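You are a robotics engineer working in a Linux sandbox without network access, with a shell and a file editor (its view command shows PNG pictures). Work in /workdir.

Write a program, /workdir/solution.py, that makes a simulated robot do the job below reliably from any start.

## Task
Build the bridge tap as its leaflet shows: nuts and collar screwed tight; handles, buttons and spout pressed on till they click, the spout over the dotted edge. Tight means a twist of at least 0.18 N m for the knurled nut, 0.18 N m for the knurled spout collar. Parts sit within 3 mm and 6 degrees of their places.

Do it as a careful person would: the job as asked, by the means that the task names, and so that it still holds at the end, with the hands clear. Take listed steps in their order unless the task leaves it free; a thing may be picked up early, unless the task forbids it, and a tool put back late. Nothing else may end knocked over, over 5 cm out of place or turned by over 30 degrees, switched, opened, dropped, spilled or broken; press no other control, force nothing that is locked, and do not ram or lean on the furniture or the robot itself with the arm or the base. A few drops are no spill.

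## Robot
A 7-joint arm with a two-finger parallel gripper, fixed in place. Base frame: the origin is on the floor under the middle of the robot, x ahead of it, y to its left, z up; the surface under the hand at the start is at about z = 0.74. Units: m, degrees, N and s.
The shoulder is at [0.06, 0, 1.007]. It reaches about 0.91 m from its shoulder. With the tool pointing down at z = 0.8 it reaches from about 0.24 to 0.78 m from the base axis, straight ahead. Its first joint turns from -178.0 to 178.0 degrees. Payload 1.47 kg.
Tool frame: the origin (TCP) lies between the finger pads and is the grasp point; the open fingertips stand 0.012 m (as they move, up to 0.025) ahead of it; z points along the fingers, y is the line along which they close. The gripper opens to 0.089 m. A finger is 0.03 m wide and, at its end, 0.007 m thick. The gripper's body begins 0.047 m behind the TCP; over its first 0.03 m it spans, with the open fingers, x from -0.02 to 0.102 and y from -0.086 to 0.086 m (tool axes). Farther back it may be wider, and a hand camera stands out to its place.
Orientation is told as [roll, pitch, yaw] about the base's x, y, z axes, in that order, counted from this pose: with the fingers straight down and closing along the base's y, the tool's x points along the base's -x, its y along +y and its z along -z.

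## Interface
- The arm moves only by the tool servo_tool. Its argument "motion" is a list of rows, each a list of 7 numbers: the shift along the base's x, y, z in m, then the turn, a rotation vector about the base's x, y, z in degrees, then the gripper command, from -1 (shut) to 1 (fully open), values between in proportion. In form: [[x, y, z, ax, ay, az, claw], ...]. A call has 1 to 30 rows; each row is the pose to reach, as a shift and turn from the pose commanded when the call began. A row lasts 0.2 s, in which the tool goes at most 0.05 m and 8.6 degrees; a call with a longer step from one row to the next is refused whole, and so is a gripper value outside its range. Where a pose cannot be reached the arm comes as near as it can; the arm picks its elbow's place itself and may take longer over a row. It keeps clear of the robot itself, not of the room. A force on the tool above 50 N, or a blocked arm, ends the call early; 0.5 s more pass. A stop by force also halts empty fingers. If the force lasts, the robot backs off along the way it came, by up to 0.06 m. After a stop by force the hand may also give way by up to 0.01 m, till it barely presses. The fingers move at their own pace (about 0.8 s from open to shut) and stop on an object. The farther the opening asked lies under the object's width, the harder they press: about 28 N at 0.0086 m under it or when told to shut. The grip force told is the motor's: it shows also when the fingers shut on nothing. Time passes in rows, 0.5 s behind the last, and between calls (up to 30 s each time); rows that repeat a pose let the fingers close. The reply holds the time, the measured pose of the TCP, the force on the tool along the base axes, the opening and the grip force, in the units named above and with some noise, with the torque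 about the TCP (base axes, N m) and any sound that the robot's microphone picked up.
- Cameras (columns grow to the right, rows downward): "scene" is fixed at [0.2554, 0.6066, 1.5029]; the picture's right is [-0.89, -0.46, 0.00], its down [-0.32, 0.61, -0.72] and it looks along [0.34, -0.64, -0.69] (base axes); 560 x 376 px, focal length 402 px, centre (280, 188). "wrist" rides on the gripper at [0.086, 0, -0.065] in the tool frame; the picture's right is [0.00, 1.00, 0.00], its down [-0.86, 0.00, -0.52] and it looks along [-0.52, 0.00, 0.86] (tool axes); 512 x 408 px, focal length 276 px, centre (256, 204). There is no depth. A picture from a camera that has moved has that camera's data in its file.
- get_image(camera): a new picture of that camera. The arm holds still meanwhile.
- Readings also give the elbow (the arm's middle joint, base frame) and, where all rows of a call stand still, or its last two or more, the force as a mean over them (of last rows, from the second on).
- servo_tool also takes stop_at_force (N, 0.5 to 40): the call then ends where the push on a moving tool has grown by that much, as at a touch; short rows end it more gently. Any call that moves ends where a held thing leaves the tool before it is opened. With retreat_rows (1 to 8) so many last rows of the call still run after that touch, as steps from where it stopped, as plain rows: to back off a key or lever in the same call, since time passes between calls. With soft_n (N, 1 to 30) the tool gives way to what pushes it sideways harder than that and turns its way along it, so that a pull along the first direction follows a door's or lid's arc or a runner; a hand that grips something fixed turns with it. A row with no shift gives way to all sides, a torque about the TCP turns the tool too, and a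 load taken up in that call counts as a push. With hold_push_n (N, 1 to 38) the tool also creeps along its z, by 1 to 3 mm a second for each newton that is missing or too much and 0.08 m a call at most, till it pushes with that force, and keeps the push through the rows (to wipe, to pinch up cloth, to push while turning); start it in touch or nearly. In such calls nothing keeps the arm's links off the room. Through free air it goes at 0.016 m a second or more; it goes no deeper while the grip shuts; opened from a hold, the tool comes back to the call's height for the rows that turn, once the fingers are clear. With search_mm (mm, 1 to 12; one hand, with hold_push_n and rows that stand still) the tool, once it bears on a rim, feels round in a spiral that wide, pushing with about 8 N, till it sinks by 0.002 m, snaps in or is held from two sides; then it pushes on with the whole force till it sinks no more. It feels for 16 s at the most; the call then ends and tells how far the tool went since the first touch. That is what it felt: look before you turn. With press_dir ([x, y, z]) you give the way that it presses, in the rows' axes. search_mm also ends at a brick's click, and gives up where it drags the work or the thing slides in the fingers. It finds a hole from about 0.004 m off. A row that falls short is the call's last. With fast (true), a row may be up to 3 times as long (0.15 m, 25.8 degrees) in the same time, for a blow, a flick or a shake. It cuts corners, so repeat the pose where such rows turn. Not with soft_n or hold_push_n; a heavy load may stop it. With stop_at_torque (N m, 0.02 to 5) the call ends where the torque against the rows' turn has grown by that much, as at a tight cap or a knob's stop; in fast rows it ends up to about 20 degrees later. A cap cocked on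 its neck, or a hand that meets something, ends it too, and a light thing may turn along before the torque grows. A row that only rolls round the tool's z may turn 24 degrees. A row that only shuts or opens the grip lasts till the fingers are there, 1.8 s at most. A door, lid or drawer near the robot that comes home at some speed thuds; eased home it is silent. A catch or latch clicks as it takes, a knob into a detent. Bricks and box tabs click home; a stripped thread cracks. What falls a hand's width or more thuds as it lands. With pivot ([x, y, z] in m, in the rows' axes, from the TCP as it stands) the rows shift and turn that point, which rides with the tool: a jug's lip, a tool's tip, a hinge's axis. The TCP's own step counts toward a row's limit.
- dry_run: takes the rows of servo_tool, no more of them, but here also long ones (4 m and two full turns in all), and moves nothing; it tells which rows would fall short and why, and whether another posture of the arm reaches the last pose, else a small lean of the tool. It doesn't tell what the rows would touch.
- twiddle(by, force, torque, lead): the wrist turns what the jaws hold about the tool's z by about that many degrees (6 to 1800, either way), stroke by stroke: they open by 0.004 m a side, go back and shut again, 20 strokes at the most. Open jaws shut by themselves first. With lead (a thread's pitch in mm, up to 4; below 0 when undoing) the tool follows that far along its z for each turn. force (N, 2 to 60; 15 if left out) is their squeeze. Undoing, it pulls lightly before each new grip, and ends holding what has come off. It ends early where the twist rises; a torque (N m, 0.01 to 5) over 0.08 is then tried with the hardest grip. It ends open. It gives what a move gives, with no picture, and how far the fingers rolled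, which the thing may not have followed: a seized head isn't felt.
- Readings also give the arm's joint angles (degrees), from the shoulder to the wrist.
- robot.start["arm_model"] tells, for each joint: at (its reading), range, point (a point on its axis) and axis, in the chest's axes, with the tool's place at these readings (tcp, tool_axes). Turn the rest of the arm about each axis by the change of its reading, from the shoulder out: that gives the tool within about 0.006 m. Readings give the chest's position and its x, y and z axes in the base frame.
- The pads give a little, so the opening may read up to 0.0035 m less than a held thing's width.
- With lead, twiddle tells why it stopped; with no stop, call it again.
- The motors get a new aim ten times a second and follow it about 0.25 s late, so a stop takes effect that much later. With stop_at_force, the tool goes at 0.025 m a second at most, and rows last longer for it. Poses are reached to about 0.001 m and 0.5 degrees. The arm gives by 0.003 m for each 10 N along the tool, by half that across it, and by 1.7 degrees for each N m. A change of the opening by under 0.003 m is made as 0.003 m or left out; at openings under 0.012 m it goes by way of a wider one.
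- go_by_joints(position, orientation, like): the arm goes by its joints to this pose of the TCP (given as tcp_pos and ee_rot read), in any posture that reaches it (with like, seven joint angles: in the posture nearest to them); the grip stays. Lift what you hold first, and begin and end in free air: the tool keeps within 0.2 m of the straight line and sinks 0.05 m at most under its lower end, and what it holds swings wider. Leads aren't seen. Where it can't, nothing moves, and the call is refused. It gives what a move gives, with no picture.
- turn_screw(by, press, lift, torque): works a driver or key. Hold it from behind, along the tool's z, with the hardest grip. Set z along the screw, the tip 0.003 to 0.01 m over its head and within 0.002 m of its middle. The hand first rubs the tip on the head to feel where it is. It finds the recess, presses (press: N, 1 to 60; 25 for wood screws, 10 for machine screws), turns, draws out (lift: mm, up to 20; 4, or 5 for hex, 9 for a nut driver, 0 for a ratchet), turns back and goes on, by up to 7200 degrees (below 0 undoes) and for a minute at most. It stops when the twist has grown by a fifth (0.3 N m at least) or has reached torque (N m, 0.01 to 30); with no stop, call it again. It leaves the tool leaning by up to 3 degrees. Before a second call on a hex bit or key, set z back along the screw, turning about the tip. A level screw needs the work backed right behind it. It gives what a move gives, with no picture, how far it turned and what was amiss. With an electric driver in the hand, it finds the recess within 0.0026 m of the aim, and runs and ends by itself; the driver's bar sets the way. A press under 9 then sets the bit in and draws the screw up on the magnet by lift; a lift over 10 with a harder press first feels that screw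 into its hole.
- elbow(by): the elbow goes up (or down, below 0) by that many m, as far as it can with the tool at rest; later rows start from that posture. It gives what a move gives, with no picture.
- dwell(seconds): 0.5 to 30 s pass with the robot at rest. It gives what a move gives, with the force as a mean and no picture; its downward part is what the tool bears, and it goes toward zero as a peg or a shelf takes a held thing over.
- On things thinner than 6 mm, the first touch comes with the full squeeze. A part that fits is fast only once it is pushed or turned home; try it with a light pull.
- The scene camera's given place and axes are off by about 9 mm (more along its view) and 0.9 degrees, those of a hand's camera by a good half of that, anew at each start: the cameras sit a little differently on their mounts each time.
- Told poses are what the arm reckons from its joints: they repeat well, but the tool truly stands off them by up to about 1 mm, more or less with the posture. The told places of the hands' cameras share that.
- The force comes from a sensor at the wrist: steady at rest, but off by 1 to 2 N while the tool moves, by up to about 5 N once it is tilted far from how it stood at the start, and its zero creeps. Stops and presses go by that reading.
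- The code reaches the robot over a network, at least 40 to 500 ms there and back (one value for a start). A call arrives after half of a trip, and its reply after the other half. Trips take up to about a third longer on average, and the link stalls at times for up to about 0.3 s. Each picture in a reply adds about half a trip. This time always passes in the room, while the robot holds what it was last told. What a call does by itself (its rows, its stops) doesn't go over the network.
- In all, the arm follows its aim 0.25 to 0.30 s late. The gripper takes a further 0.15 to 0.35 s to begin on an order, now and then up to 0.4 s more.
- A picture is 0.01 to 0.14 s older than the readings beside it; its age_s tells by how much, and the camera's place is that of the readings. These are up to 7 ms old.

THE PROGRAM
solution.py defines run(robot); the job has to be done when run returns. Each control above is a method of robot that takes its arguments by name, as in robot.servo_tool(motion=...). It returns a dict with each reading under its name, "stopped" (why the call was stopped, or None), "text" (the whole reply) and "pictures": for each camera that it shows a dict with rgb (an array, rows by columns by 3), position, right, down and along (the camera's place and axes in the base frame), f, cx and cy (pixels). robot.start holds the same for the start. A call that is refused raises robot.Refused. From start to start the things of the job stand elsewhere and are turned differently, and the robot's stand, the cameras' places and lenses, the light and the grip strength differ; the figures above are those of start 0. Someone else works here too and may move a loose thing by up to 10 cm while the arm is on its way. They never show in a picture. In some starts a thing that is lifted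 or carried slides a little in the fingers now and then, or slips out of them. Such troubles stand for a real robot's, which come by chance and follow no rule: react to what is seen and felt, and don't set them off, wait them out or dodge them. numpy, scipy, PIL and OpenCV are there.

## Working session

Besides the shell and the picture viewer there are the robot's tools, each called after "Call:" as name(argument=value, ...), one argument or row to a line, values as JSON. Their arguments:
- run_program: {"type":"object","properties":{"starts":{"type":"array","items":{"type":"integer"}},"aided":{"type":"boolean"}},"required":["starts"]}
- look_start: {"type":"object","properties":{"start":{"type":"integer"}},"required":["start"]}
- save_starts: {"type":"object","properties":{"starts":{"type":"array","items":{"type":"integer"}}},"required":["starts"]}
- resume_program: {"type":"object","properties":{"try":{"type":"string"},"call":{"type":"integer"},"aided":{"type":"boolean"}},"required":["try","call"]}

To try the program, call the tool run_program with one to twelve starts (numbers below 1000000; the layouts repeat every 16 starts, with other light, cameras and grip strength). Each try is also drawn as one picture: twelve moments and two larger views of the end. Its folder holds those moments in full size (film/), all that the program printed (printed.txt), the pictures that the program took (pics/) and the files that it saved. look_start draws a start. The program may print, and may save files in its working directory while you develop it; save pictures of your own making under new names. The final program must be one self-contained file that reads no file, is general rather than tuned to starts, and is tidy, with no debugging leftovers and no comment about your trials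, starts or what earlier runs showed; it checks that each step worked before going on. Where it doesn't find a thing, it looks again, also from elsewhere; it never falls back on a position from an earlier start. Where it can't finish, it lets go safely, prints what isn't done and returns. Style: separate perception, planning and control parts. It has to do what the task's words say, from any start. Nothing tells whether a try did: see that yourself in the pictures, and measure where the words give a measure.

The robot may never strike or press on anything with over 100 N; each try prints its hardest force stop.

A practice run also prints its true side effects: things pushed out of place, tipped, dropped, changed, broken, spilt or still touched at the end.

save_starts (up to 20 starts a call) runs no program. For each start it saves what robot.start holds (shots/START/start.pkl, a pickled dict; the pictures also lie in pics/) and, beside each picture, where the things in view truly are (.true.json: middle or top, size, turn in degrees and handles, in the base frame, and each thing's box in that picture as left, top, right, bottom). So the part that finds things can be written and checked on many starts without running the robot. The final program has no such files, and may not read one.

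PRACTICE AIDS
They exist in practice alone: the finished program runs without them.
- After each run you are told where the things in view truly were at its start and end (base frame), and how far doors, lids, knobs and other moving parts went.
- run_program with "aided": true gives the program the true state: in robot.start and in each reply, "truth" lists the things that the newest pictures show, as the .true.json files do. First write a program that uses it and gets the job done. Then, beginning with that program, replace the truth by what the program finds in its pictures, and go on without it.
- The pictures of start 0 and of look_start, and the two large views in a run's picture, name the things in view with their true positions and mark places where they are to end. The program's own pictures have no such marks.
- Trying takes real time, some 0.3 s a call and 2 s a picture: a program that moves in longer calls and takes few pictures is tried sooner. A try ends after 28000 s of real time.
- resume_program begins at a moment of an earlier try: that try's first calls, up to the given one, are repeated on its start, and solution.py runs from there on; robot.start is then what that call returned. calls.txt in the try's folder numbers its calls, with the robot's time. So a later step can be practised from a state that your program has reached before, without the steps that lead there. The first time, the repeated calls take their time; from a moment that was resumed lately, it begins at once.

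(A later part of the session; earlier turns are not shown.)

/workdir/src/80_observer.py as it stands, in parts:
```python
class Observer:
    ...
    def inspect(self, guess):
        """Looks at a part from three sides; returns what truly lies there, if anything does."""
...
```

```bash
cd /workdir; cat runs/032_start134/printed.txt; ls -la runs/032_start127 runs/032_start134| head -30; cat runs/032_start127/log.txt | tail -5 | cut -c1-200; sed -n '288,300p;374,425p' runs/032_start122/log.txt | cut -c1-260; dmesg 2>/dev/null | tail -5; free -m
```

```text
runs/032_start127:
total 132
drwxr-xr-x  4 agent agent  4096 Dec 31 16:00 .
drwxr-xr-x 84 agent agent  4096 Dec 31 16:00 ..
drwxr-xr-x  2 agent agent 69632 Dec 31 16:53 .link
-rw-r--r--  1 agent agent 25457 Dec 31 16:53 log.txt
drwxr-xr-x  2 agent agent 16384 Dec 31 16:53 pics
-rw-r--r--  1 agent agent     0 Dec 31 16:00 printed.txt
-rw-r--r--  1 agent agent   124 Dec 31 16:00 solution.py

runs/032_start134:
total 1664
drwxr-xr-x  4 agent agent    4096 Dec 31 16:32 .
drwxr-xr-x 84 agent agent    4096 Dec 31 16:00 ..
-rw-r--r--  1 agent agent   16173 Jan  1  1970 calls.txt
drwxr-xr-x  2 agent agent    4096 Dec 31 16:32 film
-rw-r--r--  1 agent agent 1639861 Jan  1  1970 film.png
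-rw-r--r--  1 agent agent   15151 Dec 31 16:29 log.txt
drwxr-xr-x  2 agent agent   12288 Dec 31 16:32 pics
-rw-r--r--  1 agent agent       0 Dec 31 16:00 printed.txt
-rw-r--r--  1 agent agent     124 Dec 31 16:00 solution.py
   #1110 servo_tool None ['heard: snap'] 
       press tcp [640.2 -40.6 934.7] w20.9 F[-1. -0. 19.] [-0.06, 0.02, 0.02]
       press tcp [640.3 -40.6 934.8] w20.9 F[-0. -0.  1.] [-0.05, 0.02, 0.02]
#1111 2249s press(30, 0.9319) ->  tcp [640.3 -40.6 934.8] w20.9 F[-0. -0.  1.]
mounted: blue button (blue side)
#981 2048s inspect(<red button [561.7 518.5 761.8] tilt 17 e91>) -> <red button [561.1 518.6 760.1] tilt 0 e87>  cpu4
#981 2048s upright(<red button [561.1 518.6 760.1] tilt 0 e87>, 0.0065, ) ->  
#981 2048s restanding(<red button [561.1 518.6 760.1] tilt 0 e87>) ->  
#981 2048s hindrance(<red button [561.1 518.6 760.1] tilt 0 e87>, restanding) ->  
#981 2048s restanding(<red button [561.1 518.6 760.1] tilt 0 e87>) ->  
#981 2048s hindrance(<red button [561.1 518.6 760.1] tilt 0 e87>, restanding) ->  
#981 2048s restanding(<red button [561.1 518.6 760.1] tilt 0 e87>) -> (<g w21/26 lean 15>, [590.8 -30.5 752.3] t0 y61) 
trying again, as there is no clear way for the arm
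#997 2077s inspect(<red button [561.1 518.6 760.1] tilt 0 e87>) -> <red button [561.5 518.6 760.1] tilt 0 e89> 
#997 2077s upright(<red button [561.5 518.6 760.1] tilt 0 e89>, 0.0065, ) ->  
#997 2077s restanding(<red button [561.5 518.6 760.1] tilt 0 e89>) ->  
#997 2077s hindrance(<red button [561.5 518.6 760.1] tilt 0 e89>, restanding) ->  
#997 2077s restanding(<red button [561.5 518.6 760.1] tilt 0 e89>) ->  
#1206 2468s search_below(<spout collar [417.1 356.1 750.6] tilt 0 e51>) ->   cpu9
#1206 2468s inspect(<spout collar [417.1 356.1 750.6] tilt 0 e51>) ->   cpu12
#1229 2528s search_below(<spout collar [510.4  20.9 767.4] tilt 15 e47>) ->  
#1229 2528s inspect(<spout collar [510.4  20.9 767.4] tilt 15 e47>) ->   cpu6
   REFUSED go_by_joints it found no way there; nothing moved
   #1242 servo_tool None ["out of reach, approached as far as the arm can: row 5 (row 5: the arm would meet the robot's body; short by 0.007 m and 4.0 degrees)"] 
#1242 2554s inspect(<spout collar [257.8  67.6 753.5] tilt 15 e36>) !! a straight move fell short: out of reach | tcp [181.4  62.1 950.2] w88.7 F[-0. -0. -1.]
trying again, as a straight move fell short: out of reach
   REFUSED go_by_joints it found no way there; nothing moved
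   REFUSED go_by_joints it found no way there; nothing moved
   REFUSED go_by_joints it found no way there; nothing moved
   #1257 servo_tool None ["out of reach, approached as far as the arm can: row 2 (row 2: the arm would meet the robot's body; short by 0.007 m and 5.0 degrees)"] 
#1257 2580s inspect(<spout collar [257.8  67.6 753.5] tilt 15 e36>) !! a straight move fell short: out of reach | tcp [184.3  12.9 940.9] w88.7 F[-0. -0. -1.]
trying again, as a straight move fell short: out of reach
   REFUSED go_by_joints it found no way there; nothing moved
   #1261 servo_tool None ["out of reach, approached as far as the arm can: row 2 (row 2: the arm would meet the robot's body; short by 0.015 m and 5.0 degrees)"] 
#1261 2588s inspect(<spout collar [257.8  67.6 753.5] tilt 15 e36>) !! a straight move fell short: out of reach | tcp [ 175.2   12.2 1031.3] w88.7 F[-0. -0. -1.]
trying again, as a straight move fell short: out of reach
   REFUSED go_by_joints it found no way there; nothing moved
   REFUSED go_by_joints it found no way there; nothing moved
   REFUSED go_by_joints it found no way there; nothing moved
   #1281 servo_tool None ["out of reach, approached as far as the arm can: row 5 (row 5: the arm would meet the robot's body; short by 0.007 m and 4.0 degrees)"] 
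#1281 2622s inspect(<spout collar [257.8  67.6 753.5] tilt 15 e36>) !! a straight move fell short: out of reach | tcp [181.4  62.2 950.7] w88.7 F[-0. -0. -1.]
trying again, as a straight move fell short: out of reach
   REFUSED go_by_joints it found no way there; nothing moved
   REFUSED go_by_joints it found no way there; nothing moved
   REFUSED go_by_joints it found no way there; nothing moved
   #1296 servo_tool None ["out of reach, approached as far as the arm can: row 2 (row 2: the arm would meet the robot's body; short by 0.006 m and 4.0 degrees)"] 
#1296 2648s inspect(<spout collar [257.8  67.6 753.5] tilt 15 e36>) !! a straight move fell short: out of reach | tcp [184.5  13.3 940.6] w88.7 F[ 0. -0. -1.]
trying again, as a straight move fell short: out of reach
   REFUSED go_by_joints it found no way there; nothing moved
   #1300 servo_tool None ["out of reach, approached as far as the arm can: row 2 (row 2: the arm would meet the robot's body; short by 0.015 m and 5.0 degrees)"] 
#1300 2655s inspect(<spout collar [257.8  67.6 753.5] tilt 15 e36>) !! a straight move fell short: out of reach | tcp [ 175.1   12.8 1031.5] w88.7 F[ 0. -0. -1.]
trying again, as a straight move fell short: out of reach
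   REFUSED go_by_joints it found no way there; nothing moved
   REFUSED go_by_joints it found no way there; nothing moved
   REFUSED go_by_joints it found no way there; nothing moved
   #1320 servo_tool None ["out of reach, approached as far as the arm can: row 5 (row 5: the arm would meet the robot's body; short by 0.008 m and 4.0 degrees)"] 
#1320 2689s inspect(<spout collar [257.8  67.6 753.5] tilt 15 e36>) !! a straight move fell short: out of reach | tcp [180.8  61.4 950.3] w88.7 F[ 0. -0. -1.]
trying again, as a straight move fell short: out of reach
   REFUSED go_by_joints it found no way there; nothing moved
   REFUSED go_by_joints it found no way there; nothing moved
   REFUSED go_by_joints it found no way there; nothing moved
   #1335 servo_tool None ["out of reach, approached as far as the arm can: row 2 (row 2: the arm would meet the robot's body; short by 0.007 m and 5.0 degrees)"] 
#1335 2716s inspect(<spout collar [257.8  67.6 753.5] tilt 15 e36>) !! a straight move fell short: out of reach | tcp [184.4  12.1 941. ] w88.7 F[ 0. -0. -1.]
trying again, as a straight move fell short: out of reach
stopped, as too many tries went wrong; not done: spout collar (middle), spout (middle)
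               total        used        free      shared  buff/cache   available
Mem:            3984         353        3458          13         409        3631
Swap:              0           0           0
```

View /workdir/runs/032_start122/film.png

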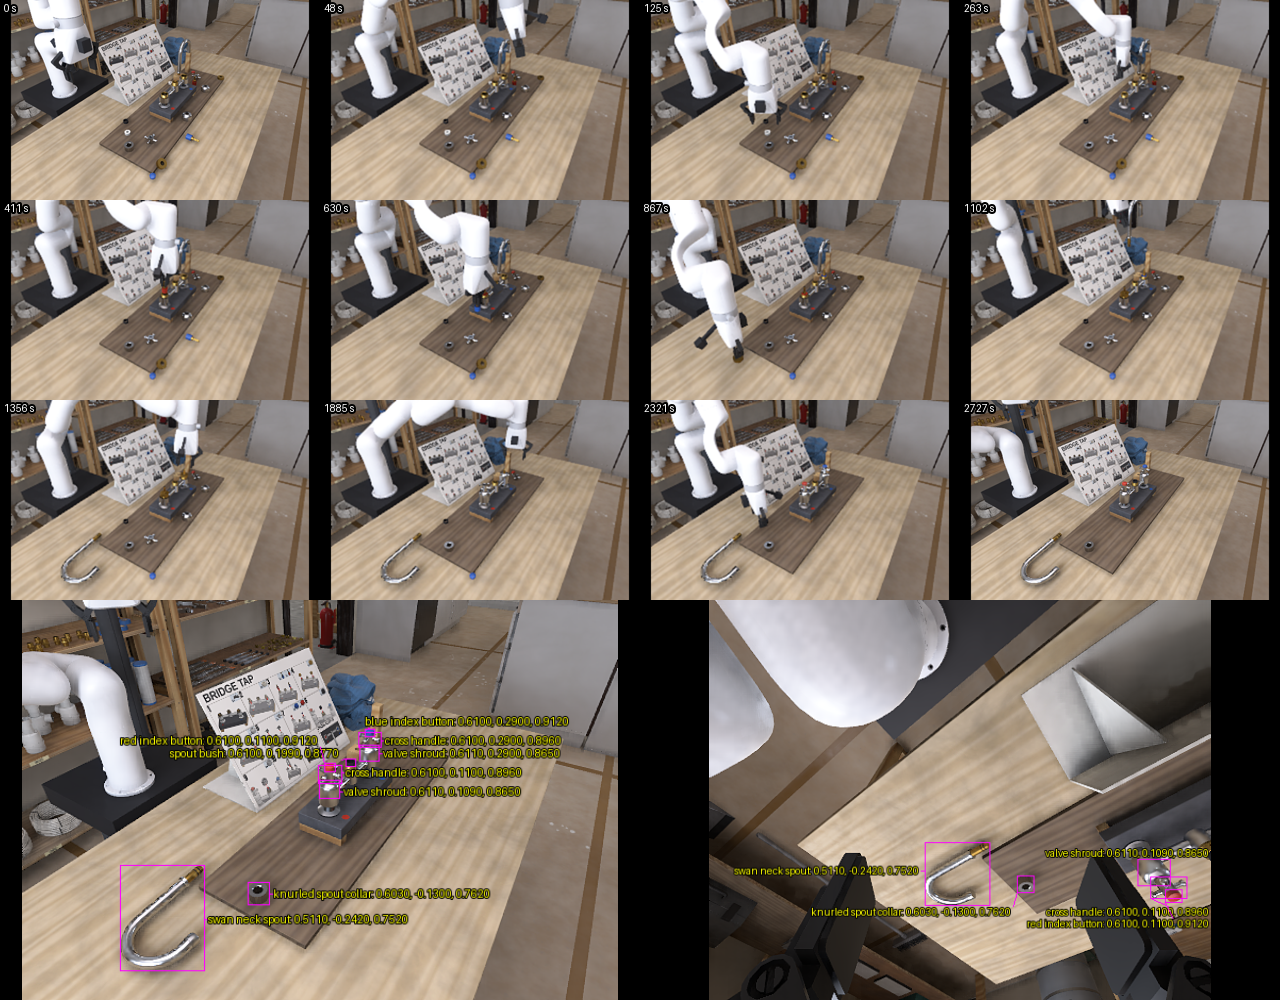

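```bash
cd /workdir; for s in 131 132 135 130 129; do echo == $s; grep "^trying\|^mounted\|INJECTED [a-z]*$\|sweep\|doubt_all\|search_slab" runs/032_start$s/log.txt | grep -v "as INJECTED" | sed 's/mounted: /+/; s/trying again, as /!/; s/ (red side)//; s/ (blue side)//' | cut -c1-70 | tr '\n' ';'; echo; grep -c "inspect(" runs/032_start$s/log.txt; done
python3 - <<'E'
import re,glob,collections,numpy as np
real=collections.defaultdict(list); far=collections.defaultdict(list); ph=collections.defaultdict(list)
for f in glob.glob('/workdir/runs/0[23]*/log.txt'):
    for l in open(f):
        m=re.match(r'\s+confirm <([a-z ]+) \[.*e(\d+)> TRUE',l)
        if m: real[m[1]].append(int(m[2]))
        m=re.match(r'#\d+ \d+s inspect\(<([a-z ]+) \[[^>]*e(\d+)>\) -> (<([a-z ]+) \[)?',l)
        if m and int(m[2]): (far if m[4]==m[1] else ph)[m[1]].append(int(m[2]))
for k in real: print(k,'close',np.percentile(real[k],[0,5,50]).round(),'guess ok',np.percentile(far[k] or [0],[0,5,50]).round(),'guess bad',len(ph[k]),np.percentile(ph[k] or [0],[25,50,75,100]).round())
E
```

```text
== 131
+valve seat;+valve seat;+red cartridge;+blue cartridge;+knurled nut;+knurled nut;+valve shroud;+valve shroud;   INJECTED weak;+cross handle;+cross handle;+red button;+blue button;+spout bush (middle);!the spout collar is no longer where it was;#1582 2859s sweep(1) ->   cpu22;!a straight move fell short: out of reach;#1927 3517s sweep(1) ->  ;#1999 3648s doubt_all() ->  ;   INJECTED slip;   INJECTED screw;+spout collar (middle);   INJECTED slip;   INJECTED weak;+spout (middle);
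75
== 132
+valve seat;+valve seat;!a straight move fell short: stopped in row 6: the held thing left the;!the red cartridge is not in the fingers as it should be;+red cartridge;+blue cartridge;+knurled nut;!a straight move fell short: stopped in row 8: the held thing left the;!the knurled nut is not in the fingers as it should be;+knurled nut;+valve shroud;!the valve shroud is out of reach;#1102 2299s sweep(1) ->  ;#1102 2299s doubt_all() ->  ;   INJECTED slip;+valve shroud;   INJECTED weak;+cross handle;+cross handle;+red button;+blue button;+spout bush (middle);   INJECTED screw;+spout collar (middle);!the spout has slipped in the fingers;   INJECTED slip;!the spout won't go on;!the spout has slipped in the fingers;   INJECTED weak;+spout (middle);
66
== 135
+valve seat;+valve seat;+red cartridge;+blue cartridge;+knurled nut;+knurled nut;+valve shroud;#907 1940s sweep(1) ->  ;#1219 2710s doubt_all() ->  ;+valve shroud;   INJECTED weak;+cross handle;   INJECTED slip;+cross handle;+red button;+blue button;+spout bush (middle);   INJECTED screw;+spout collar (middle);   INJECTED slip;   INJECTED weak;+spout (middle);
75
== 130
+valve seat;+valve seat;   INJECTED weak;+red cartridge;   INJECTED slip;+blue cartridge;+knurled nut;   INJECTED screw;+knurled nut;+valve shroud;+valve shroud;+cross handle;+cross handle;+red button;+blue button;+spout bush (middle);+spout collar (middle);!the spout has slipped in the fingers;!the arm was stopped on its way: the held thing left the tool; the com;!the spout is not in the fingers as it should be;   INJECTED slip;!the spout has slipped in the fingers;+spout (middle);
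23
== 129
+valve seat;+valve seat;+red cartridge;+blue cartridge;+knurled nut;   INJECTED slip;   INJECTED screw;+knurled nut;+valve shroud;+valve shroud;+cross handle;   INJECTED weak;+cross handle;+red button;!the blue button has slipped in the fingers;+blue button;+spout bush (middle);+spout collar (middle);   INJECTED weak;+spout (middle);
22
valve seat close [ 86. 108. 122.] guess ok [ 89. 108. 124.] guess bad 4 [ 59.  68.  85. 128.]
red cartridge close [128. 136. 146.] guess ok [108. 116. 129.] guess bad 0 [0. 0. 0. 0.]
blue cartridge close [106. 114. 128.] guess ok [ 59.  78. 100.] guess bad 0 [0. 0. 0. 0.]
knurled nut close [126. 180. 208.] guess ok [101. 146. 194.] guess bad 6 [ 51. 134. 197. 200.]
valve shroud close [ 99. 132. 153.] guess ok [116. 128. 146.] guess bad 32 [ 50.  78. 118. 151.]
cross handle close [ 72.  85. 107.] guess ok [34. 48. 96.] guess bad 1 [108. 108. 108. 108.]
red button close [52. 71. 90.] guess ok [42. 65. 88.] guess bad 0 [0. 0. 0. 0.]
blue button close [55. 60. 83.] guess ok [48. 58. 80.] guess bad 2 [39. 40. 41. 42.]
spout bush close [ 91.  94. 116.] guess ok [52. 60. 82.] guess bad 3 [52. 62. 74. 86.]
spout collar close [ 63.  80. 187.] guess ok [ 80.  86. 193.] guess bad 46 [ 50.  64.  74. 116.]
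spout close [80. 80. 80.] guess ok [0. 0. 0.] guess bad 0 [0. 0. 0. 0.]
```

```bash
cd /workdir; f(){ grep -v "^       \|locate_body\|upright(\|hindrance" $1 | awk "/$2/{p=1} p{print} /$3/{if(p)exit}" | sed 's/spout collar/collar/g; s/valve shroud/shroud/g; s/ tilt / t/g; s/inspect/insp/; s/ cpu[0-9]*//' | cut -c1-170; }; f runs/032_start131/log.txt "mounted: spout bush" "INJECTED slip" | grep -v "search_below"
```

```text
mounted: spout bush (middle)
#1019 1829s insp(<collar [550.2  19.2 769. ] t28 e75>) ->  
#1029 1843s insp(<collar [576.5 346.8 758.2] t97 e102>) -> <collar [575.9 345.2 756. ] t91 e79> 
#1029 1843s restanding(<collar [575.9 345.2 756. ] t91 e79>) -> (<g w36/50 lean 45>, [468.6 330.3 741.6] t8 y74) 
    confirm <collar [575.8 345.  755.9] t90 e79> TRUE knurled collar d[0.2 0.  1.1] t90 yaw -4.0
#1044 1868s grip(collar, <g w36/50 lean 45>) ->  tcp [574.2 328.2 769. ] w34.8 F[ 1. -0. -0.]
#1054 1884s feel_down(0.0087) -> False tcp [461.1 334.7 770.4] w34.8 F[ 0. -1. -1.]
#1056 1887s put_down([468.6 330.3 741.6] t8 y74) ->  tcp [435.  349.6 810.5] w49.2 F[ 0. -1.  0.]
#1067 1901s insp(<collar [470.3 329.6 751.5] t8 einf>) -> <collar [470.1 330.3 749.7] t180 e129> 
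#1067 1901s restanding(<collar [470.1 330.3 749.7] t180 e129>) -> (<g w36/50 lean 120>, [475.1 320.5 756.9] t90 y30) 
    confirm <collar [470.2 330.3 749.7] t179 e129> TRUE knurled collar d[-0.2 -0.3  1.3] t180 yaw 15.0
#1082 1929s grip(collar, <g w36/50 lean 120>) ->  tcp [471.8 316.4 767.3] w35.1 F[0. 0. 1.]
#1089 1944s feel_down(0.0093) -> False tcp [478.4 315.2 770.9] w35.1 F[ 0. -0.  0.]
#1091 1948s put_down([475.1 320.5 756.9] t90 y30) ->  tcp [490.8 292.5 813.7] w49.5 F[ 0. -1. -0.]
#1101 1960s insp(<collar [470.2 329.7 756.8] t90 einf>) -> <collar [471.4 331.2 758. ] t98 e63> 
#1101 1960s restanding(<collar [471.4 331.2 758. ] t98 e63>) -> (<g w36/50 lean 68>, [468.8 328.5 741.5] t8 y-20) 
    confirm <collar [471.4 331.2 758. ] t98 e63> TRUE knurled collar d[ 0.6  0.8 -0. ] t90 yaw -150.0
trying again, as the collar is no longer where it was
#1145 2025s insp(<collar [822.4 -59.5 761.3] t63 e69>) ->  
#1168 2073s insp(<collar [861.   94.8 759. ] t70 e95>) ->  
#1180 2091s insp(<collar [ 279.1 -125.4  759.8] t40 e0>) ->  
#1201 2129s insp(<collar [505.9 -71.2 768.5] t150 e36>) ->  
#1217 2159s insp(<collar [ 937.8 -382.1  758.7] t82 e0>) ->  
#1230 2185s insp(<collar [823.2 -48.1 760.8] t138 e0>) ->  
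#1241 2208s insp(<shroud [ 421.7 -540.5  766.1] t66 e0>) ->  
#1259 2245s insp(<collar [ 527.1 -422.4  763. ] t59 e34>) ->  
#1269 2263s insp(<shroud [785.  -54.1 763. ] t74 e0>) ->  
#1289 2297s insp(<collar [ 507.9 -274.2  758.3] t29 e56>) ->  
#1314 2340s insp(<collar [531.7 -44.6 770.3] t107 e50>) ->  
#1343 2398s insp(<collar [ 751.2 -178.8  768.4] t154 e51>) ->  
#1377 2469s insp(<collar [ 807.3 -375.9  758.1] t30 e49>) ->  
#1390 2491s insp(<shroud [ 795.3 -254.5  763.1] t86 e0>) ->  
#1425 2573s insp(<collar [ 800.3 -390.1  759.6] t35 e54>) ->  
#1456 2623s insp(<collar [ 828.3 -333.   758.2] t122 e63>) ->  
#1471 2652s insp(<shroud [ 811.4 -215.2  761.9] t82 e0>) ->  
#1501 2721s insp(<collar [ 804.4 -381.8  757.1] t32 e51>) ->  
#1533 2780s insp(<collar [ 803.8 -347.8  757.3] t65 e64>) ->  
#1547 2800s insp(<shroud [936.7 186.7 762.4] t65 e0>) ->  
#1582 2859s sweep(1) ->  
   REFUSED go_by_joints it found no way there; nothing moved
   REFUSED go_by_joints it found no way there; nothing moved
   #1603 servo_tool None ["out of reach, approached as far as the arm can: row 12 (row 12: the arm would meet the robot's body; short by 0.009 m and 8.0 degrees)"] 
#1603 2919s insp(<collar [274.3 -29.7 761.9] t149 e100>) !! a straight move fell short: out of reach | tcp [211.6 -43.2 950.6] w88.5 F[ 0. -0.  0.]
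trying again, as a straight move fell short: out of reach
#1625 2959s insp(<collar [265.3  71.7 758.3] t149 e71>) ->  
#1645 2998s insp(<collar [ 509.  -331.4  761.4] t131 e48>) ->  
#1668 3044s insp(<collar [521.2   7.3 769.6] t107 e86>) ->  
#1695 3095s insp(<collar [883.1  77.6 755.6] t86 e85>) ->  
#1720 3147s insp(<collar [ 522.4 -159.   770.9] t137 e64>) ->  
#1747 3195s insp(<collar [876.6  90.3 759.6] t132 e100>) ->  
#1759 3220s insp(<collar [ 811.3 -207.4  759. ] t107 e0>) ->  
#1770 3240s insp(<shroud [284.6  -1.  763.1] t84 e0>) ->  
#1791 3276s insp(<collar [503.9 -53.  758.9] t145 e32>) ->  
#1801 3293s insp(<shroud [467.9 348.5 758.5] t11 e0>) ->  
#1811 3310s insp(<shroud [280.9  51.5 759.2] t103 e0>) ->  
#1826 3339s insp(<shroud [ 716.8 -113.7  772.5] t22 e0>) ->  
#1838 3371s insp(<shroud [424.8 -54.5 760. ] t87 e0>) ->  
#1852 3393s insp(<valve seat [ 891.2 -353.8  751.8] t80 e0>) ->  
#1867 3418s insp(<shroud [ 630.3 -643.7  760.1] t114 e0>) ->  
#1881 3444s insp(<shroud [ 924.5 -363.7  758.8] t111 e0>) ->  
#1894 3466s insp(<blue cartridge [ 904.8 -379.7  757.6] t125 e0>) ->  
#1927 3517s sweep(1) ->  
#1950 3557s insp(<collar [868.8  86.1 756.2] t126 e101>) ->  
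#1974 3605s insp(<collar [ 771.5 -250.2  759.1] t115 e56>) ->  
#1999 3648s insp(<collar [ 753.5 -605.2  757.1] t89 e108>) ->  
#1999 3648s doubt_all() ->  
#2011 3677s insp(<spout bush [254.5  99.1 747.6] t31 e0>) ->  
#2030 3740s insp(<collar [ 504.  -283.2  758.6] t149 e53>) ->  
#2039 3758s insp(<shroud [ 254.2 -460.1  760.1] t93 e0>) ->  
#2057 3789s insp(<collar [ 501.4 -383.7  757.7] t154 e51>) ->  
#2078 3830s insp(<collar [771.  -41.4 758.8] t134 e60>) ->  
#2100 3874s insp(<collar [ 507.3 -189.7  756.5] t133 e44>) ->  
#2111 3898s insp(<valve seat [470.5 331.4 750.2] t99 e0>) -> <collar [472.2 332.3 757.4] t89 e91> 
#2111 3898s restanding(<collar [472.2 332.3 757.4] t89 e91>) -> (<g w36/50 lean 38>, [469.9 319.6 739.1] t0 y-154) 
    confirm <collar [472.2 332.3 757.2] t89 e91> TRUE knurled collar d[-0.2 -0.3  0.8] t90 yaw -150.0
#2126 3930s grip(collar, <g w36/50 lean 38>) ->  tcp [461.  351.1 767.5] w36.0 F[1. 0. 0.]
#2133 3946s feel_down(0.0085) -> True tcp [461.4 324.5 771.8] w36.0 F[1. 0. 0.]
#2135 3951s put_down([469.9 319.6 739.1] t0 y-154) ->  tcp [434.8 339.6 811.8] w49.2 F[ 1. -0.  0.]
#2146 3967s insp(<collar [470.1 319.5 750.3] t0 einf>) -> <collar [470.6 319.2 749.7] t0 e177> 
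    confirm <collar [470.6 319.4 749.7] t0 e177> TRUE knurled collar d[0.4 0.6 0.3] t0 yaw 55.0
#2159 3991s grip(collar, <g w36/50 lean 0>) ->  tcp [470.  319.  771.4] w36.0 F[1. 0. 0.]
    locate_held [0. 0. 0. 0. 0. 0.] ref [-0.1  0.6  0. ]  TRUE  d[-0.1 -0.4  0.6] t0 yaw 17.0
   INJECTED slip
```

```bash
cd /workdir; f(){ grep -v "^       \|locate_body\|upright(\|hindrance" $1 | awk "/$2/{p=1} p{print} /$3/{if(p)exit}" | sed 's/spout collar/collar/g; s/valve shroud/shroud/g; s/ tilt / t/g; s/inspect/insp/; s/ cpu[0-9]*//' | cut -c1-170; }; f runs/032_start135/log.txt "mounted: valve shroud .red" "mounted: valve shroud .blue" | grep -v "search_below"
```

```text
mounted: shroud (red side)
#569 1155s insp(<shroud [  211.3 -1054.1   765.8] t111 e49>) ->  
#592 1217s insp(<shroud [ 917.6 -450.5  756. ] t158 e41>) ->  
#605 1236s insp(<shroud [ 293.  -577.   774.6] t98 e0>) ->  
#618 1268s insp(<shroud [ 482.6 -604.6  773.1] t95 e0>) ->  
#652 1354s insp(<shroud [ 383.6 -853.4  756.2] t168 e60>) ->  
#674 1414s insp(<shroud [  151.4 -1006.5   761.9] t97 e42>) ->  
#686 1447s insp(<shroud [ 583.2 -559.7  760.4] t103 e0>) ->  
#719 1543s insp(<shroud [ 361.9 -854.1  753.2] t177 e68>) ->  
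#731 1561s insp(<shroud [ 411.4 -969.3  761.6] t90 e0>) ->  
#751 1603s insp(<shroud [ 279.8 -765.9  765.1] t176 e0>) ->  
#764 1634s insp(<valve seat [ 490.4 -279.6  758. ] t9 e0>) ->  
#779 1668s insp(<collar [  33.3 -925.9  752.4] t10 e0>) ->  
#790 1687s insp(<shroud [  254.2 -1110.2   762.1] t99 e107>) ->  
#803 1729s insp(<blue button [ 417.9 -964.   748.6] t19 e0>) ->  
#812 1748s insp(<blue button [ 418.2 -965.   748.6] t30 e0>) ->  
#821 1771s insp(<blue button [ 418.2 -965.5  749. ] t26 e0>) ->  
#832 1793s insp(<cross handle [ 511.  -664.9  768.2] t109 e0>) ->  
#845 1821s insp(<blue cartridge [  256.  -1036.1   758.1] t78 e0>) ->  
#861 1860s insp(<collar [ 489.1 -920.4  759.7] t97 e0>) ->  
#873 1880s insp(<blue cartridge [  222.  -1039.5   751.3] t90 e0>) ->  
#907 1940s sweep(1) ->  
#920 1963s insp(<blue cartridge [  207.8 -1035.2   750.4] t100 e0>) ->  
#934 1997s insp(<shroud [  213.5 -1005.8   760.6] t86 e0>) ->  
#946 2024s insp(<blue button [  259.8 -1124.5   751.1] t28 e0>) ->  
#959 2054s insp(<shroud [  200.5 -1049.3   765. ] t81 e0>) ->  
#969 2083s insp(<blue cartridge [  294.5 -1033.1   765. ] t149 e0>) ->  
#979 2103s insp(<blue cartridge [ 209.  -967.1  760.8] t136 e0>) ->  
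#991 2140s insp(<blue cartridge [ 415.8 -952.6  765.7] t162 e0>) ->  
#1016 2195s insp(<shroud [ 164.9 -996.1  759.6] t101 e34>) ->  
#1029 2220s insp(<blue button [ 417.  -961.7  749.9] t32 e0>) ->  
#1038 2239s insp(<blue button [ 418.6 -964.6  748.4] t28 e0>) ->  
#1052 2269s insp(<blue button [ 417.7 -962.7  751.1] t29 e0>) ->  
#1066 2300s insp(<blue cartridge [ 417.3 -972.5  758.8] t123 e0>) ->  
#1080 2329s insp(<blue button [ 418.2 -962.9  750.1] t22 e0>) ->  
#1093 2359s insp(<blue cartridge [ 406.3 -951.5  766.9] t153 e0>) ->  
#1107 2393s insp(<blue button [ 418.  -963.2  749.8] t30 e0>) ->  
#1119 2466s insp(<collar [ 127.  -724.6  773.4] t123 e0>) ->  
#1140 2536s insp(<shroud [ 467.9 -612.3  776.9] t59 e113>) ->  
#1176 2627s insp(<shroud [ 381.8 -852.8  757.6] t163 e54>) ->  
#1202 2675s insp(<shroud [ 970.7 -384.4  760.9] t146 e50>) ->  
#1219 2710s insp(<shroud [  33.2 -902.1  763.3] t87 e0>) ->  
#1219 2710s doubt_all() ->  
#1231 2737s insp(<shroud [  94.6 -987.9  753.5] t179 e0>) ->  
#1243 2760s insp(<valve seat [ 248.3 -342.3  742.5] t19 e0>) ->  
#1255 2782s insp(<collar [ 537.2 -347.7  764.5] t13 e0>) -> <shroud [ 537.4 -346.5  765.6] t0 e156> 
    confirm <shroud [ 537.3 -346.7  765.6] t0 e156> TRUE shroud d[-0.3  0.7 -0.6] t0 yaw -72.0
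#1268 2818s grip(shroud, <g w44/58 lean 0>) ->  tcp [ 536.6 -346.5  779. ] w44.1 F[1. 1. 1.]
    locate_held [-0.7  0.  -0.   0.  -4.8 -0. ] ref [-0.1 -1.8 -0.2]  TRUE  d[0.5 0.2 0.1] t0 yaw -104.0
#1275 2830s hover_over(shroud (blue side)) -> [ 352.1 -552.1  878.6] t175 y15 
#1283 2846s feel_down(0.0216, 0.0015) -> True tcp [ 352.4 -551.8  897.3] w44.1 F[0. 1. 2.]
#1290 2859s press(7, 0.8816) ->  tcp [ 351.8 -552.5  880.3] w44.1 F[-1.  2.  1.]
#1294 2866s press(7, 0.8776) ->  tcp [ 351.6 -552.8  878.6] w44.1 F[1. 0. 1.]
#1303 2880s examine(shroud, [ 353.5 -551.8  852.2] t0 y-45, 0.0210) -> <shroud [ 353.5 -552.3  865.9] t1 e44> 
mounted: shroud (blue side)
```

```bash
cd /workdir; f(){ grep -v "^       \|locate_body\|upright(\|hindrance" $1 | awk "/$2/{p=1} p{print} /$3/{if(p)exit}" | sed 's/spout collar/collar/g; s/valve shroud/shroud/g; s/ tilt / t/g; s/inspect/insp/; s/ cpu[0-9]*//' | cut -c1-170; }; f runs/032_start132/log.txt "mounted: valve shroud .red" "INJECTED slip" | grep -v "search_below" | awk 'NR<22 || !/->  $/'; echo ....;  f runs/032_start132/log.txt "mounted: spout collar" "mounted: spout .mid" | grep -v "feel_down(0.04\|press(7" ; echo ....; f runs/032_start130/log.txt "mounted: spout collar" "mounted: spout .mid"
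```

```text
mounted: shroud (red side)
#589 1174s insp(<shroud [ 770.7 -204.4  780.7] t65 e117>) ->  
#621 1242s insp(<shroud [ 816.9 -538.7  761. ] t28 e35>) ->  
#645 1297s insp(<shroud [1024.5  136.3  764.6] t68 e90>) ->  
#668 1352s insp(<shroud [ 824.3 -586.9  761.9] t96 e46>) ->  
#680 1377s insp(<shroud [313.6 159.9 762.7] t85 e0>) ->  
#695 1409s insp(<shroud [ 812.1 -361.   763.2] t84 e0>) ->  
#713 1456s insp(<shroud [ 831.6 -375.5  762.3] t85 e0>) ->  
#730 1494s insp(<shroud [ 558.4 -729.2  762.9] t111 e0>) ->  
#748 1527s insp(<shroud [ 931.2 -478.3  763.2] t88 e0>) ->  
#763 1563s insp(<shroud [ 839.6 -263.9  764.4] t67 e0>) ->  
#776 1593s insp(<shroud [ 739.5 -732.5  760.4] t92 e0>) ->  
#790 1622s insp(<spout bush [ 579.  -105.3  764. ] t89 e0>) ->  
#815 1685s insp(<shroud [866.7  76.9 756.6] t172 e91>) ->  
#827 1717s insp(<shroud [ 842.6 -160.3  765.9] t72 e0>) ->  
#841 1746s insp(<shroud [ 797.  -351.4  762.3] t84 e0>) ->  
#854 1774s insp(<collar [ 574.5 -187.   770.1] t91 e0>) ->  
#868 1803s insp(<shroud [ 686.4 -342.   772.4] t145 e0>) ->  
#887 1843s insp(<shroud [ 876.2 -443.8  767.4] t67 e0>) -> <shroud [ 868.9 -391.3  762.6] t82 e89> 
#887 1843s restanding(<shroud [ 868.9 -391.3  762.6] t82 e89>) ->  
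#887 1843s restanding(<shroud [ 868.9 -391.3  762.6] t82 e89>) ->  
trying again, as the shroud is out of reach
#991 2081s insp(<blue cartridge [ 819.  -555.4  761.9] t134 e0>) -> <blue button [ 816.6 -561.7  750.3] t30 e42> 
#1126 2375s insp(<cross handle [535.3  19.7 768.7] t24 e0>) -> <cross handle [536.6  23.5 766.3] t0 e108> 
#1138 2405s insp(<red button [ 527.4 -266.6  760.8] t7 e0>) -> <red button [ 527.6 -266.5  760.4] t0 e92> 
#1150 2430s insp(<spout bush [714.7  62.6 758.9] t2 e0>) -> <spout bush [714.6  62.4 758.3] t0 e128> 
#1159 2447s insp(<collar [725.2 125.  762.3] t5 e0>) -> <collar [725.7 124.6 762.9] t0 e165> 
#1174 2480s insp(<collar [ 630.8 -316.6  764.3] t14 e0>) -> <shroud [ 630.5 -316.7  765.9] t0 e157> 
#1174 2480s restanding(<shroud [ 630.5 -316.7  765.9] t0 e157>) -> (<g w44/58 lean 8>, [501.  268.9 740.4] t0 y142) 
    confirm <shroud [ 630.5 -316.6  765.9] t0 e157> TRUE shroud d[-0.5  0.6 -0.9] t0 yaw 85.0
#1190 2523s grip(shroud, <g w44/58 lean 8>) ->  tcp [ 629.8 -318.   780.8] w43.5 F[-0.  0.  1.]
#1198 2541s feel_down(0.0091) -> False tcp [502.9 270.4 768.8] w43.5 F[-1.  0.  3.]
#1200 2545s put_down([501.  268.9 740.4] t0 y142) ->  tcp [508.6 273.7 817.6] w57.9 F[-0.  1.  1.]
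#1210 2559s insp(<shroud [501.2 269.4 753.9] t0 einf>) -> <shroud [501.9 269.5 753.9] t0 e150> 
    confirm <shroud [501.9 269.5 753.9] t0 e150> TRUE shroud d[-0.9  0.5 -0.9] t0 yaw -143.0
#1223 2584s grip(shroud, <g w44/58 lean 0>) ->  tcp [502.1 269.3 766.9] w44.0 F[-0.  1.  1.]
    locate_held [0. 0. 0. 0. 0. 0.] ref [-0.4 -1.1  0.1]  TRUE  d[-0.1  0.6 -0.9] t0 yaw 169.0
   INJECTED slip
....
mounted: collar (middle)
#1890 3904s insp(<spout [ 728.1 -415.2  863.2] t0 einf>) -> <spout [ 728.1 -415.2  863.2] t0 einf> 
#1890 3904s slanted(<spout [ 728.1 -415.2  863.2] t0 einf>, [ 640.4 -150.5  847.5] t0 y-180) -> <g w20/34 lean 30> 
    confirm <spout [ 728.2 -415.3  863. ] t0 einf> TRUE swan neck spout d[-0.2  0.3 -0. ] t0 yaw 0.0
#1903 3930s grip(spout, <g w20/34 lean 30>) ->  tcp [ 719.7 -360.3  879.8] w20.0 F[-2.  0.  1.]
   REFUSED go_by_joints it found no way there; nothing moved
    locate_held [4.3 0.3 1.8 0.  1.4 0. ] ref [-0.9 -1.   0.2]  TRUE  d[-0.  -2.   1.5] t3 yaw -89.0
#1909 3944s hover_over(spout (middle)) !! the spout has slipped in the fingers | tcp [ 640.6 -141.9 1052.2] w20.0 F[-1.  0. -2.]
trying again, as the spout has slipped in the fingers
#1916 3962s feel_down(0.0089) -> False tcp [466.3 259.8 768.4] w20.0 F[-1. -0. -3.]
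#1918 3966s put_down([466.2 131.  760.3] t90 y0) ->  tcp [466.9 302.6 795.1] w33.9 F[-0. -0. -1.]
#1930 3983s insp(<spout [520.6 237.7 751.1] t91 einf>) -> <spout [520.6 237.7 751.1] t91 einf> 
#1930 3983s slanted(<spout [520.6 237.7 751.1] t91 einf>, [ 640.4 -150.5  847.5] t0 y-180) -> <g w20/34 lean 45> 
    confirm <spout [520.6 237.8 751.2] t91 einf> TRUE swan neck spout d[-0.6  2.2  0.8] t91 yaw -62.0
#1944 4009s grip(spout, <g w20/34 lean 45>) ->  tcp [466.3 243.7 770.9] w20.0 F[-1.  0. -1.]
    locate_held [0. 0. 0. 0. 0. 0.] ref [-0.9 -1.   0.2]  TRUE  d[0.6 0.5 2. ] t0 yaw -91.0
   INJECTED slip
#1950 4022s hover_over(spout (middle)) !! INJECTED slip | tcp [ 640.3 -130.8 1041.4] w20.0 F[-1.  0. -3.]
trying again, as INJECTED slip
#1957 4040s feel_down(0.0091) -> False tcp [466.1 244.7 771.4] w20.0 F[-1. -0. -3.]
#1959 4043s put_down([466.2 131.  751.9] t90 y0) ->  tcp [466.3 281.  805.6] w34.4 F[-1. -0. -1.]
#1969 4058s insp(<spout [521.5 239.3 751.2] t91 einf>) -> <spout [521.5 239.3 751.2] t91 einf> 
#1969 4058s slanted(<spout [521.5 239.3 751.2] t91 einf>, [ 640.4 -150.5  847.5] t0 y-180) -> <g w20/34 lean 45> 
    confirm <spout [521.5 239.4 751.2] t91 einf> TRUE swan neck spout d[-0.5  1.6  0.8] t91 yaw -63.0
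#1983 4085s grip(spout, <g w20/34 lean 45>) ->  tcp [465.7 245.6 771.5] w20.0 F[-1. -0. -0.]
    locate_held [0. 0. 0. 0. 0. 0.] ref [-0.9 -1.   0.2]  TRUE  d[ 0.4 -1.9 -0.6] t3 yaw -89.0
#1989 4097s hover_over(spout (middle)) -> [ 640.4 -130.4  961.8] t135 y90 
trying again, as the spout won't go on
#2115 4308s feel_down(0.0082) -> False tcp [466.4 245.  772. ] w20.0 F[-1. -1.  0.]
#2117 4312s put_down([466.2 131.  751.9] t90 y0) ->  tcp [466.4 281.1 806.7] w34.4 F[-1. -1. -1.]
#2127 4326s insp(<spout [520.9 237.  751.2] t91 einf>) -> <spout [520.9 237.  751.2] t91 einf> 
#2127 4326s slanted(<spout [520.9 237.  751.2] t91 einf>, [ 640.5 -150.2  847.5] t0 y-180) -> <g w20/34 lean 60> 
    confirm <spout [520.9 237.  751.2] t91 einf> TRUE swan neck spout d[-0.9  2.   0.8] t91 yaw -63.0
#2141 4353s grip(spout, <g w20/34 lean 60>) ->  tcp [466.  291.4 772.5] w21.6 F[-2. -1.  3.]
    locate_held [  8.5   0.1 -26.3   0.   10.5   0. ] ref [-0.9 -1.   0.2]  TRUE  d[ 0.1 -1.2  2.9] t12 yaw -90.0
#2146 4364s hover_over(spout (middle)) !! the spout has slipped in the fingers | tcp [ 640.6 -130.  1089.3] w20.0 F[-1. -1. -3.]
trying again, as the spout has slipped in the fingers
#2152 4380s feel_down(0.0087) -> True tcp [466.9 285.4 774.5] w20.0 F[-2. -1. -2.]
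#2154 4384s put_down([466.2 131.  750.3] t90 y0) ->  tcp [467.2 302.8 822.1] w33.6 F[-2. -1.  0.]
#2164 4399s insp(<spout [522.  240.2 751.1] t91 einf>) -> <spout [522.  240.2 751.1] t91 einf> 
#2164 4399s slanted(<spout [522.  240.2 751.1] t91 einf>, [ 640.5 -150.2  847.5] t0 y-180) -> <g w20/34 lean 45> 
    confirm <spout [522.1 240.2 751.2] t91 einf> TRUE swan neck spout d[-0.1  1.8  0.8] t91 yaw -62.0
#2178 4426s grip(spout, <g w20/34 lean 45>) ->  tcp [467.7 245.6 770.2] w20.0 F[-1. -1. -0.]
    locate_held [0. 0. 0. 0. 0. 0.] ref [-0.9 -1.   0.2]  TRUE  d[0.  1.8 2.7] t1 yaw -90.0
#2184 4438s hover_over(spout (middle)) -> [ 640.4 -130.   961.8] t135 y90 
   INJECTED weak
trying again, as INJECTED not home
#2211 4490s examine(spout, [ 640.4 -149.8  847.5] t0 y-180, 0.0440) -> <spout [ 581.4 -149.7  951.6] t3 e1> 
#2218 4508s feel_down(0.0350) -> True tcp [ 576.2 -149.  1084.3] w0.0 F[-1. -1.  2.]
   #2222 servo_tool None ['heard: snap'] 
#2223 4518s press(43, 1.0690, [ 315.6   -8.3 -948.9]) ->  tcp [ 577.4 -148.7 1084.8] w0.0 F[-1.  0.  4.]
#2224 4520s press_on_top([ 575.9 -149.  1060.6] t0 y-91, 43, [ 315.6   -8.3 -948.9]) -> -0.0002 
#2224 4520s press_on_arch(spout (middle), <spout [ 581.4 -149.7  951.6] t3 e1>) ->  
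mounted: spout (middle)
....
mounted: collar (middle)
#995 2094s insp(<spout [ 727.8 -315.2  862.8] t0 einf>) -> <spout [ 727.8 -315.2  862.8] t0 einf> 
#995 2094s slanted(<spout [ 727.8 -315.2  862.8] t0 einf>, [640.3 -50.4 847.1] t0 y180) -> <g w20/34 lean 30> 
    confirm <spout [ 727.9 -315.   862.8] t0 einf> TRUE swan neck spout d[0.1 0.  0.2] t0 yaw 0.0
#1008 2123s grip(spout, <g w20/34 lean 30>) ->  tcp [ 719.2 -259.7  880. ] w20.1 F[-1. -1.  1.]
    locate_held [14.7  0.4  7.6  0.   4.2  0. ] ref [-0.3  0.4  0.2]  TRUE  d[-0.   0.7 -3.3] t3 yaw -92.0
#1013 2135s hover_over(spout (middle)) !! the spout has slipped in the fingers | tcp [ 640.4  -42.3 1051.5] w20.1 F[-0. -1. -2.]
trying again, as the spout has slipped in the fingers
#1020 2155s feel_down(0.0085) -> False tcp [408.9 318.6 769.1] w20.1 F[-0. -1. -2.]
#1022 2160s put_down([478.2 198.4 759.8] t90 y30) ->  tcp [389.1 353.7 797.9] w33.9 F[-0. -1.  0.]
#1033 2178s insp(<spout [474.2 314.2 750.7] t91 einf>) -> <spout [474.2 314.2 750.7] t91 einf> 
#1033 2178s slanted(<spout [474.2 314.2 750.7] t91 einf>, [640.3 -50.4 847.1] t0 y180) -> <g w20/34 lean 45> 
    confirm <spout [474.1 314.2 750.7] t91 einf> TRUE swan neck spout d[-1.1  1.8  1.3] t91 yaw -32.0
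#1046 2210s grip(spout, <g w20/34 lean 45>) ->  tcp [419.7 298.  769.6] w20.1 F[-0. -1.  1.]
   #1048 go_by_joints the held thing left the tool; the commanded pose is now the measured one [] 
#1048 2216s hover_over(spout (middle)) !! the arm was stopped on its way: the held thing left the tool; the commanded pose is now the measured one | tcp [510.8 256.1 886.
trying again, as the arm was stopped on its way: the held thing left the tool; the commanded pose is now the measured one
trying again, as the spout is not in the fingers as it should be
#1050 2222s search_below(<spout [536.5 288.6 843.5] t74 einf>) ->  
#1066 2253s examine(spout, [640.3 -50.4 847.1] t0 y180, 0.0440) ->  
#1095 2306s insp(<spout [520.  282.4 756.9] t95 einf>) -> <spout [520.  282.4 756.9] t95 einf> 
#1095 2306s slanted(<spout [520.  282.4 756.9] t95 einf>, [640.3 -50.4 847.1] t0 y180) -> <g w20/34 lean 45> 
    confirm <spout [519.6 282.2 756.3] t94 einf> TRUE swan neck spout d[-1.6  1.8  1.7] t95 yaw -56.0
#1109 2334s grip(spout, <g w20/34 lean 45>) ->  tcp [477.2 247.5 769.1] w20.1 F[-0. -0.  1.]
    locate_held [0. 0. 0. 0. 0. 0.] ref [-0.3  0.4  0.2]  TRUE  d[ 0.5 -2.7  0.9] t3 yaw -88.0
   INJECTED slip
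#1115 2347s hover_over(spout (middle)) !! INJECTED slip | tcp [ 640.3  -38.5 1040.9] w20.1 F[-0. -1. -1.]
trying again, as INJECTED slip
#1121 2365s feel_down(0.0082) -> False tcp [421.5 297.5 771.2] w20.1 F[-0. -1. -1.]
#1123 2369s put_down([478.2 198.4 759.6] t90 y30) ->  tcp [403.7 329.  806. ] w34.5 F[-0. -1.  1.]
#1134 2387s insp(<spout [471.9 317.3 750.8] t91 einf>) -> <spout [471.9 317.3 750.8] t91 einf> 
#1134 2387s slanted(<spout [471.9 317.3 750.8] t91 einf>, [640.3 -50.4 847.1] t0 y180) -> <g w20/34 lean 45> 
    confirm <spout [471.8 317.3 750.7] t91 einf> TRUE swan neck spout d[-0.8  1.7  1.3] t91 yaw -32.0
#1148 2418s grip(spout, <g w20/34 lean 45>) ->  tcp [421.3 295.  770.9] w20.1 F[-1. -1.  1.]
    locate_held [ 7.9  1.   0.1 -0.   3.  -0. ] ref [-0.3  0.4  0.2]  TRUE  d[-0.5 -2.2  0.8] t4 yaw -88.0
#1154 2431s hover_over(spout (middle)) !! the spout has slipped in the fingers | tcp [ 640.4  -31.  1041.4] w20.1 F[-0. -1. -1.]
trying again, as the spout has slipped in the fingers
#1161 2451s feel_down(0.0086) -> True tcp [419.1 301.6 776.6] w20.1 F[-0. -1. -1.]
#1163 2455s put_down([478.2 198.4 751.1] t90 y30) ->  tcp [402.7 330.7 813.9] w34.5 F[-1. -1.  1.]
#1173 2473s insp(<spout [472.3 317.8 750.8] t91 einf>) -> <spout [472.3 317.8 750.8] t91 einf> 
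#1173 2473s slanted(<spout [472.3 317.8 750.8] t91 einf>, [640.3 -50.4 847.1] t0 y180) -> <g w20/34 lean 45> 
    confirm <spout [472.2 317.8 750.8] t91 einf> TRUE swan neck spout d[-1.2  1.2  1.2] t91 yaw -33.0
#1187 2503s grip(spout, <g w20/34 lean 45>) ->  tcp [421.  295.7 770.3] w20.1 F[ 0. -1.  1.]
    locate_held [0. 0. 0. 0. 0. 0.] ref [-0.3  0.4  0.2]  TRUE  d[0.1 0.9 1.7] t0 yaw -91.0
#1193 2518s hover_over(spout (middle)) -> [640.  -30.6 961.4] t135 y90 
#1200 2539s feel_down(0.0438, 0.0015) -> True tcp [640.1 -30.9 960.1] w20.1 F[-1. -1.  0.]
   #1203 servo_tool None ['heard: snap'] 
#1204 2547s press(39, 0.9524) ->  tcp [639.6 -30.8 958.7] w20.1 F[-3. -1.  1.]
mounted: spout (middle)
```

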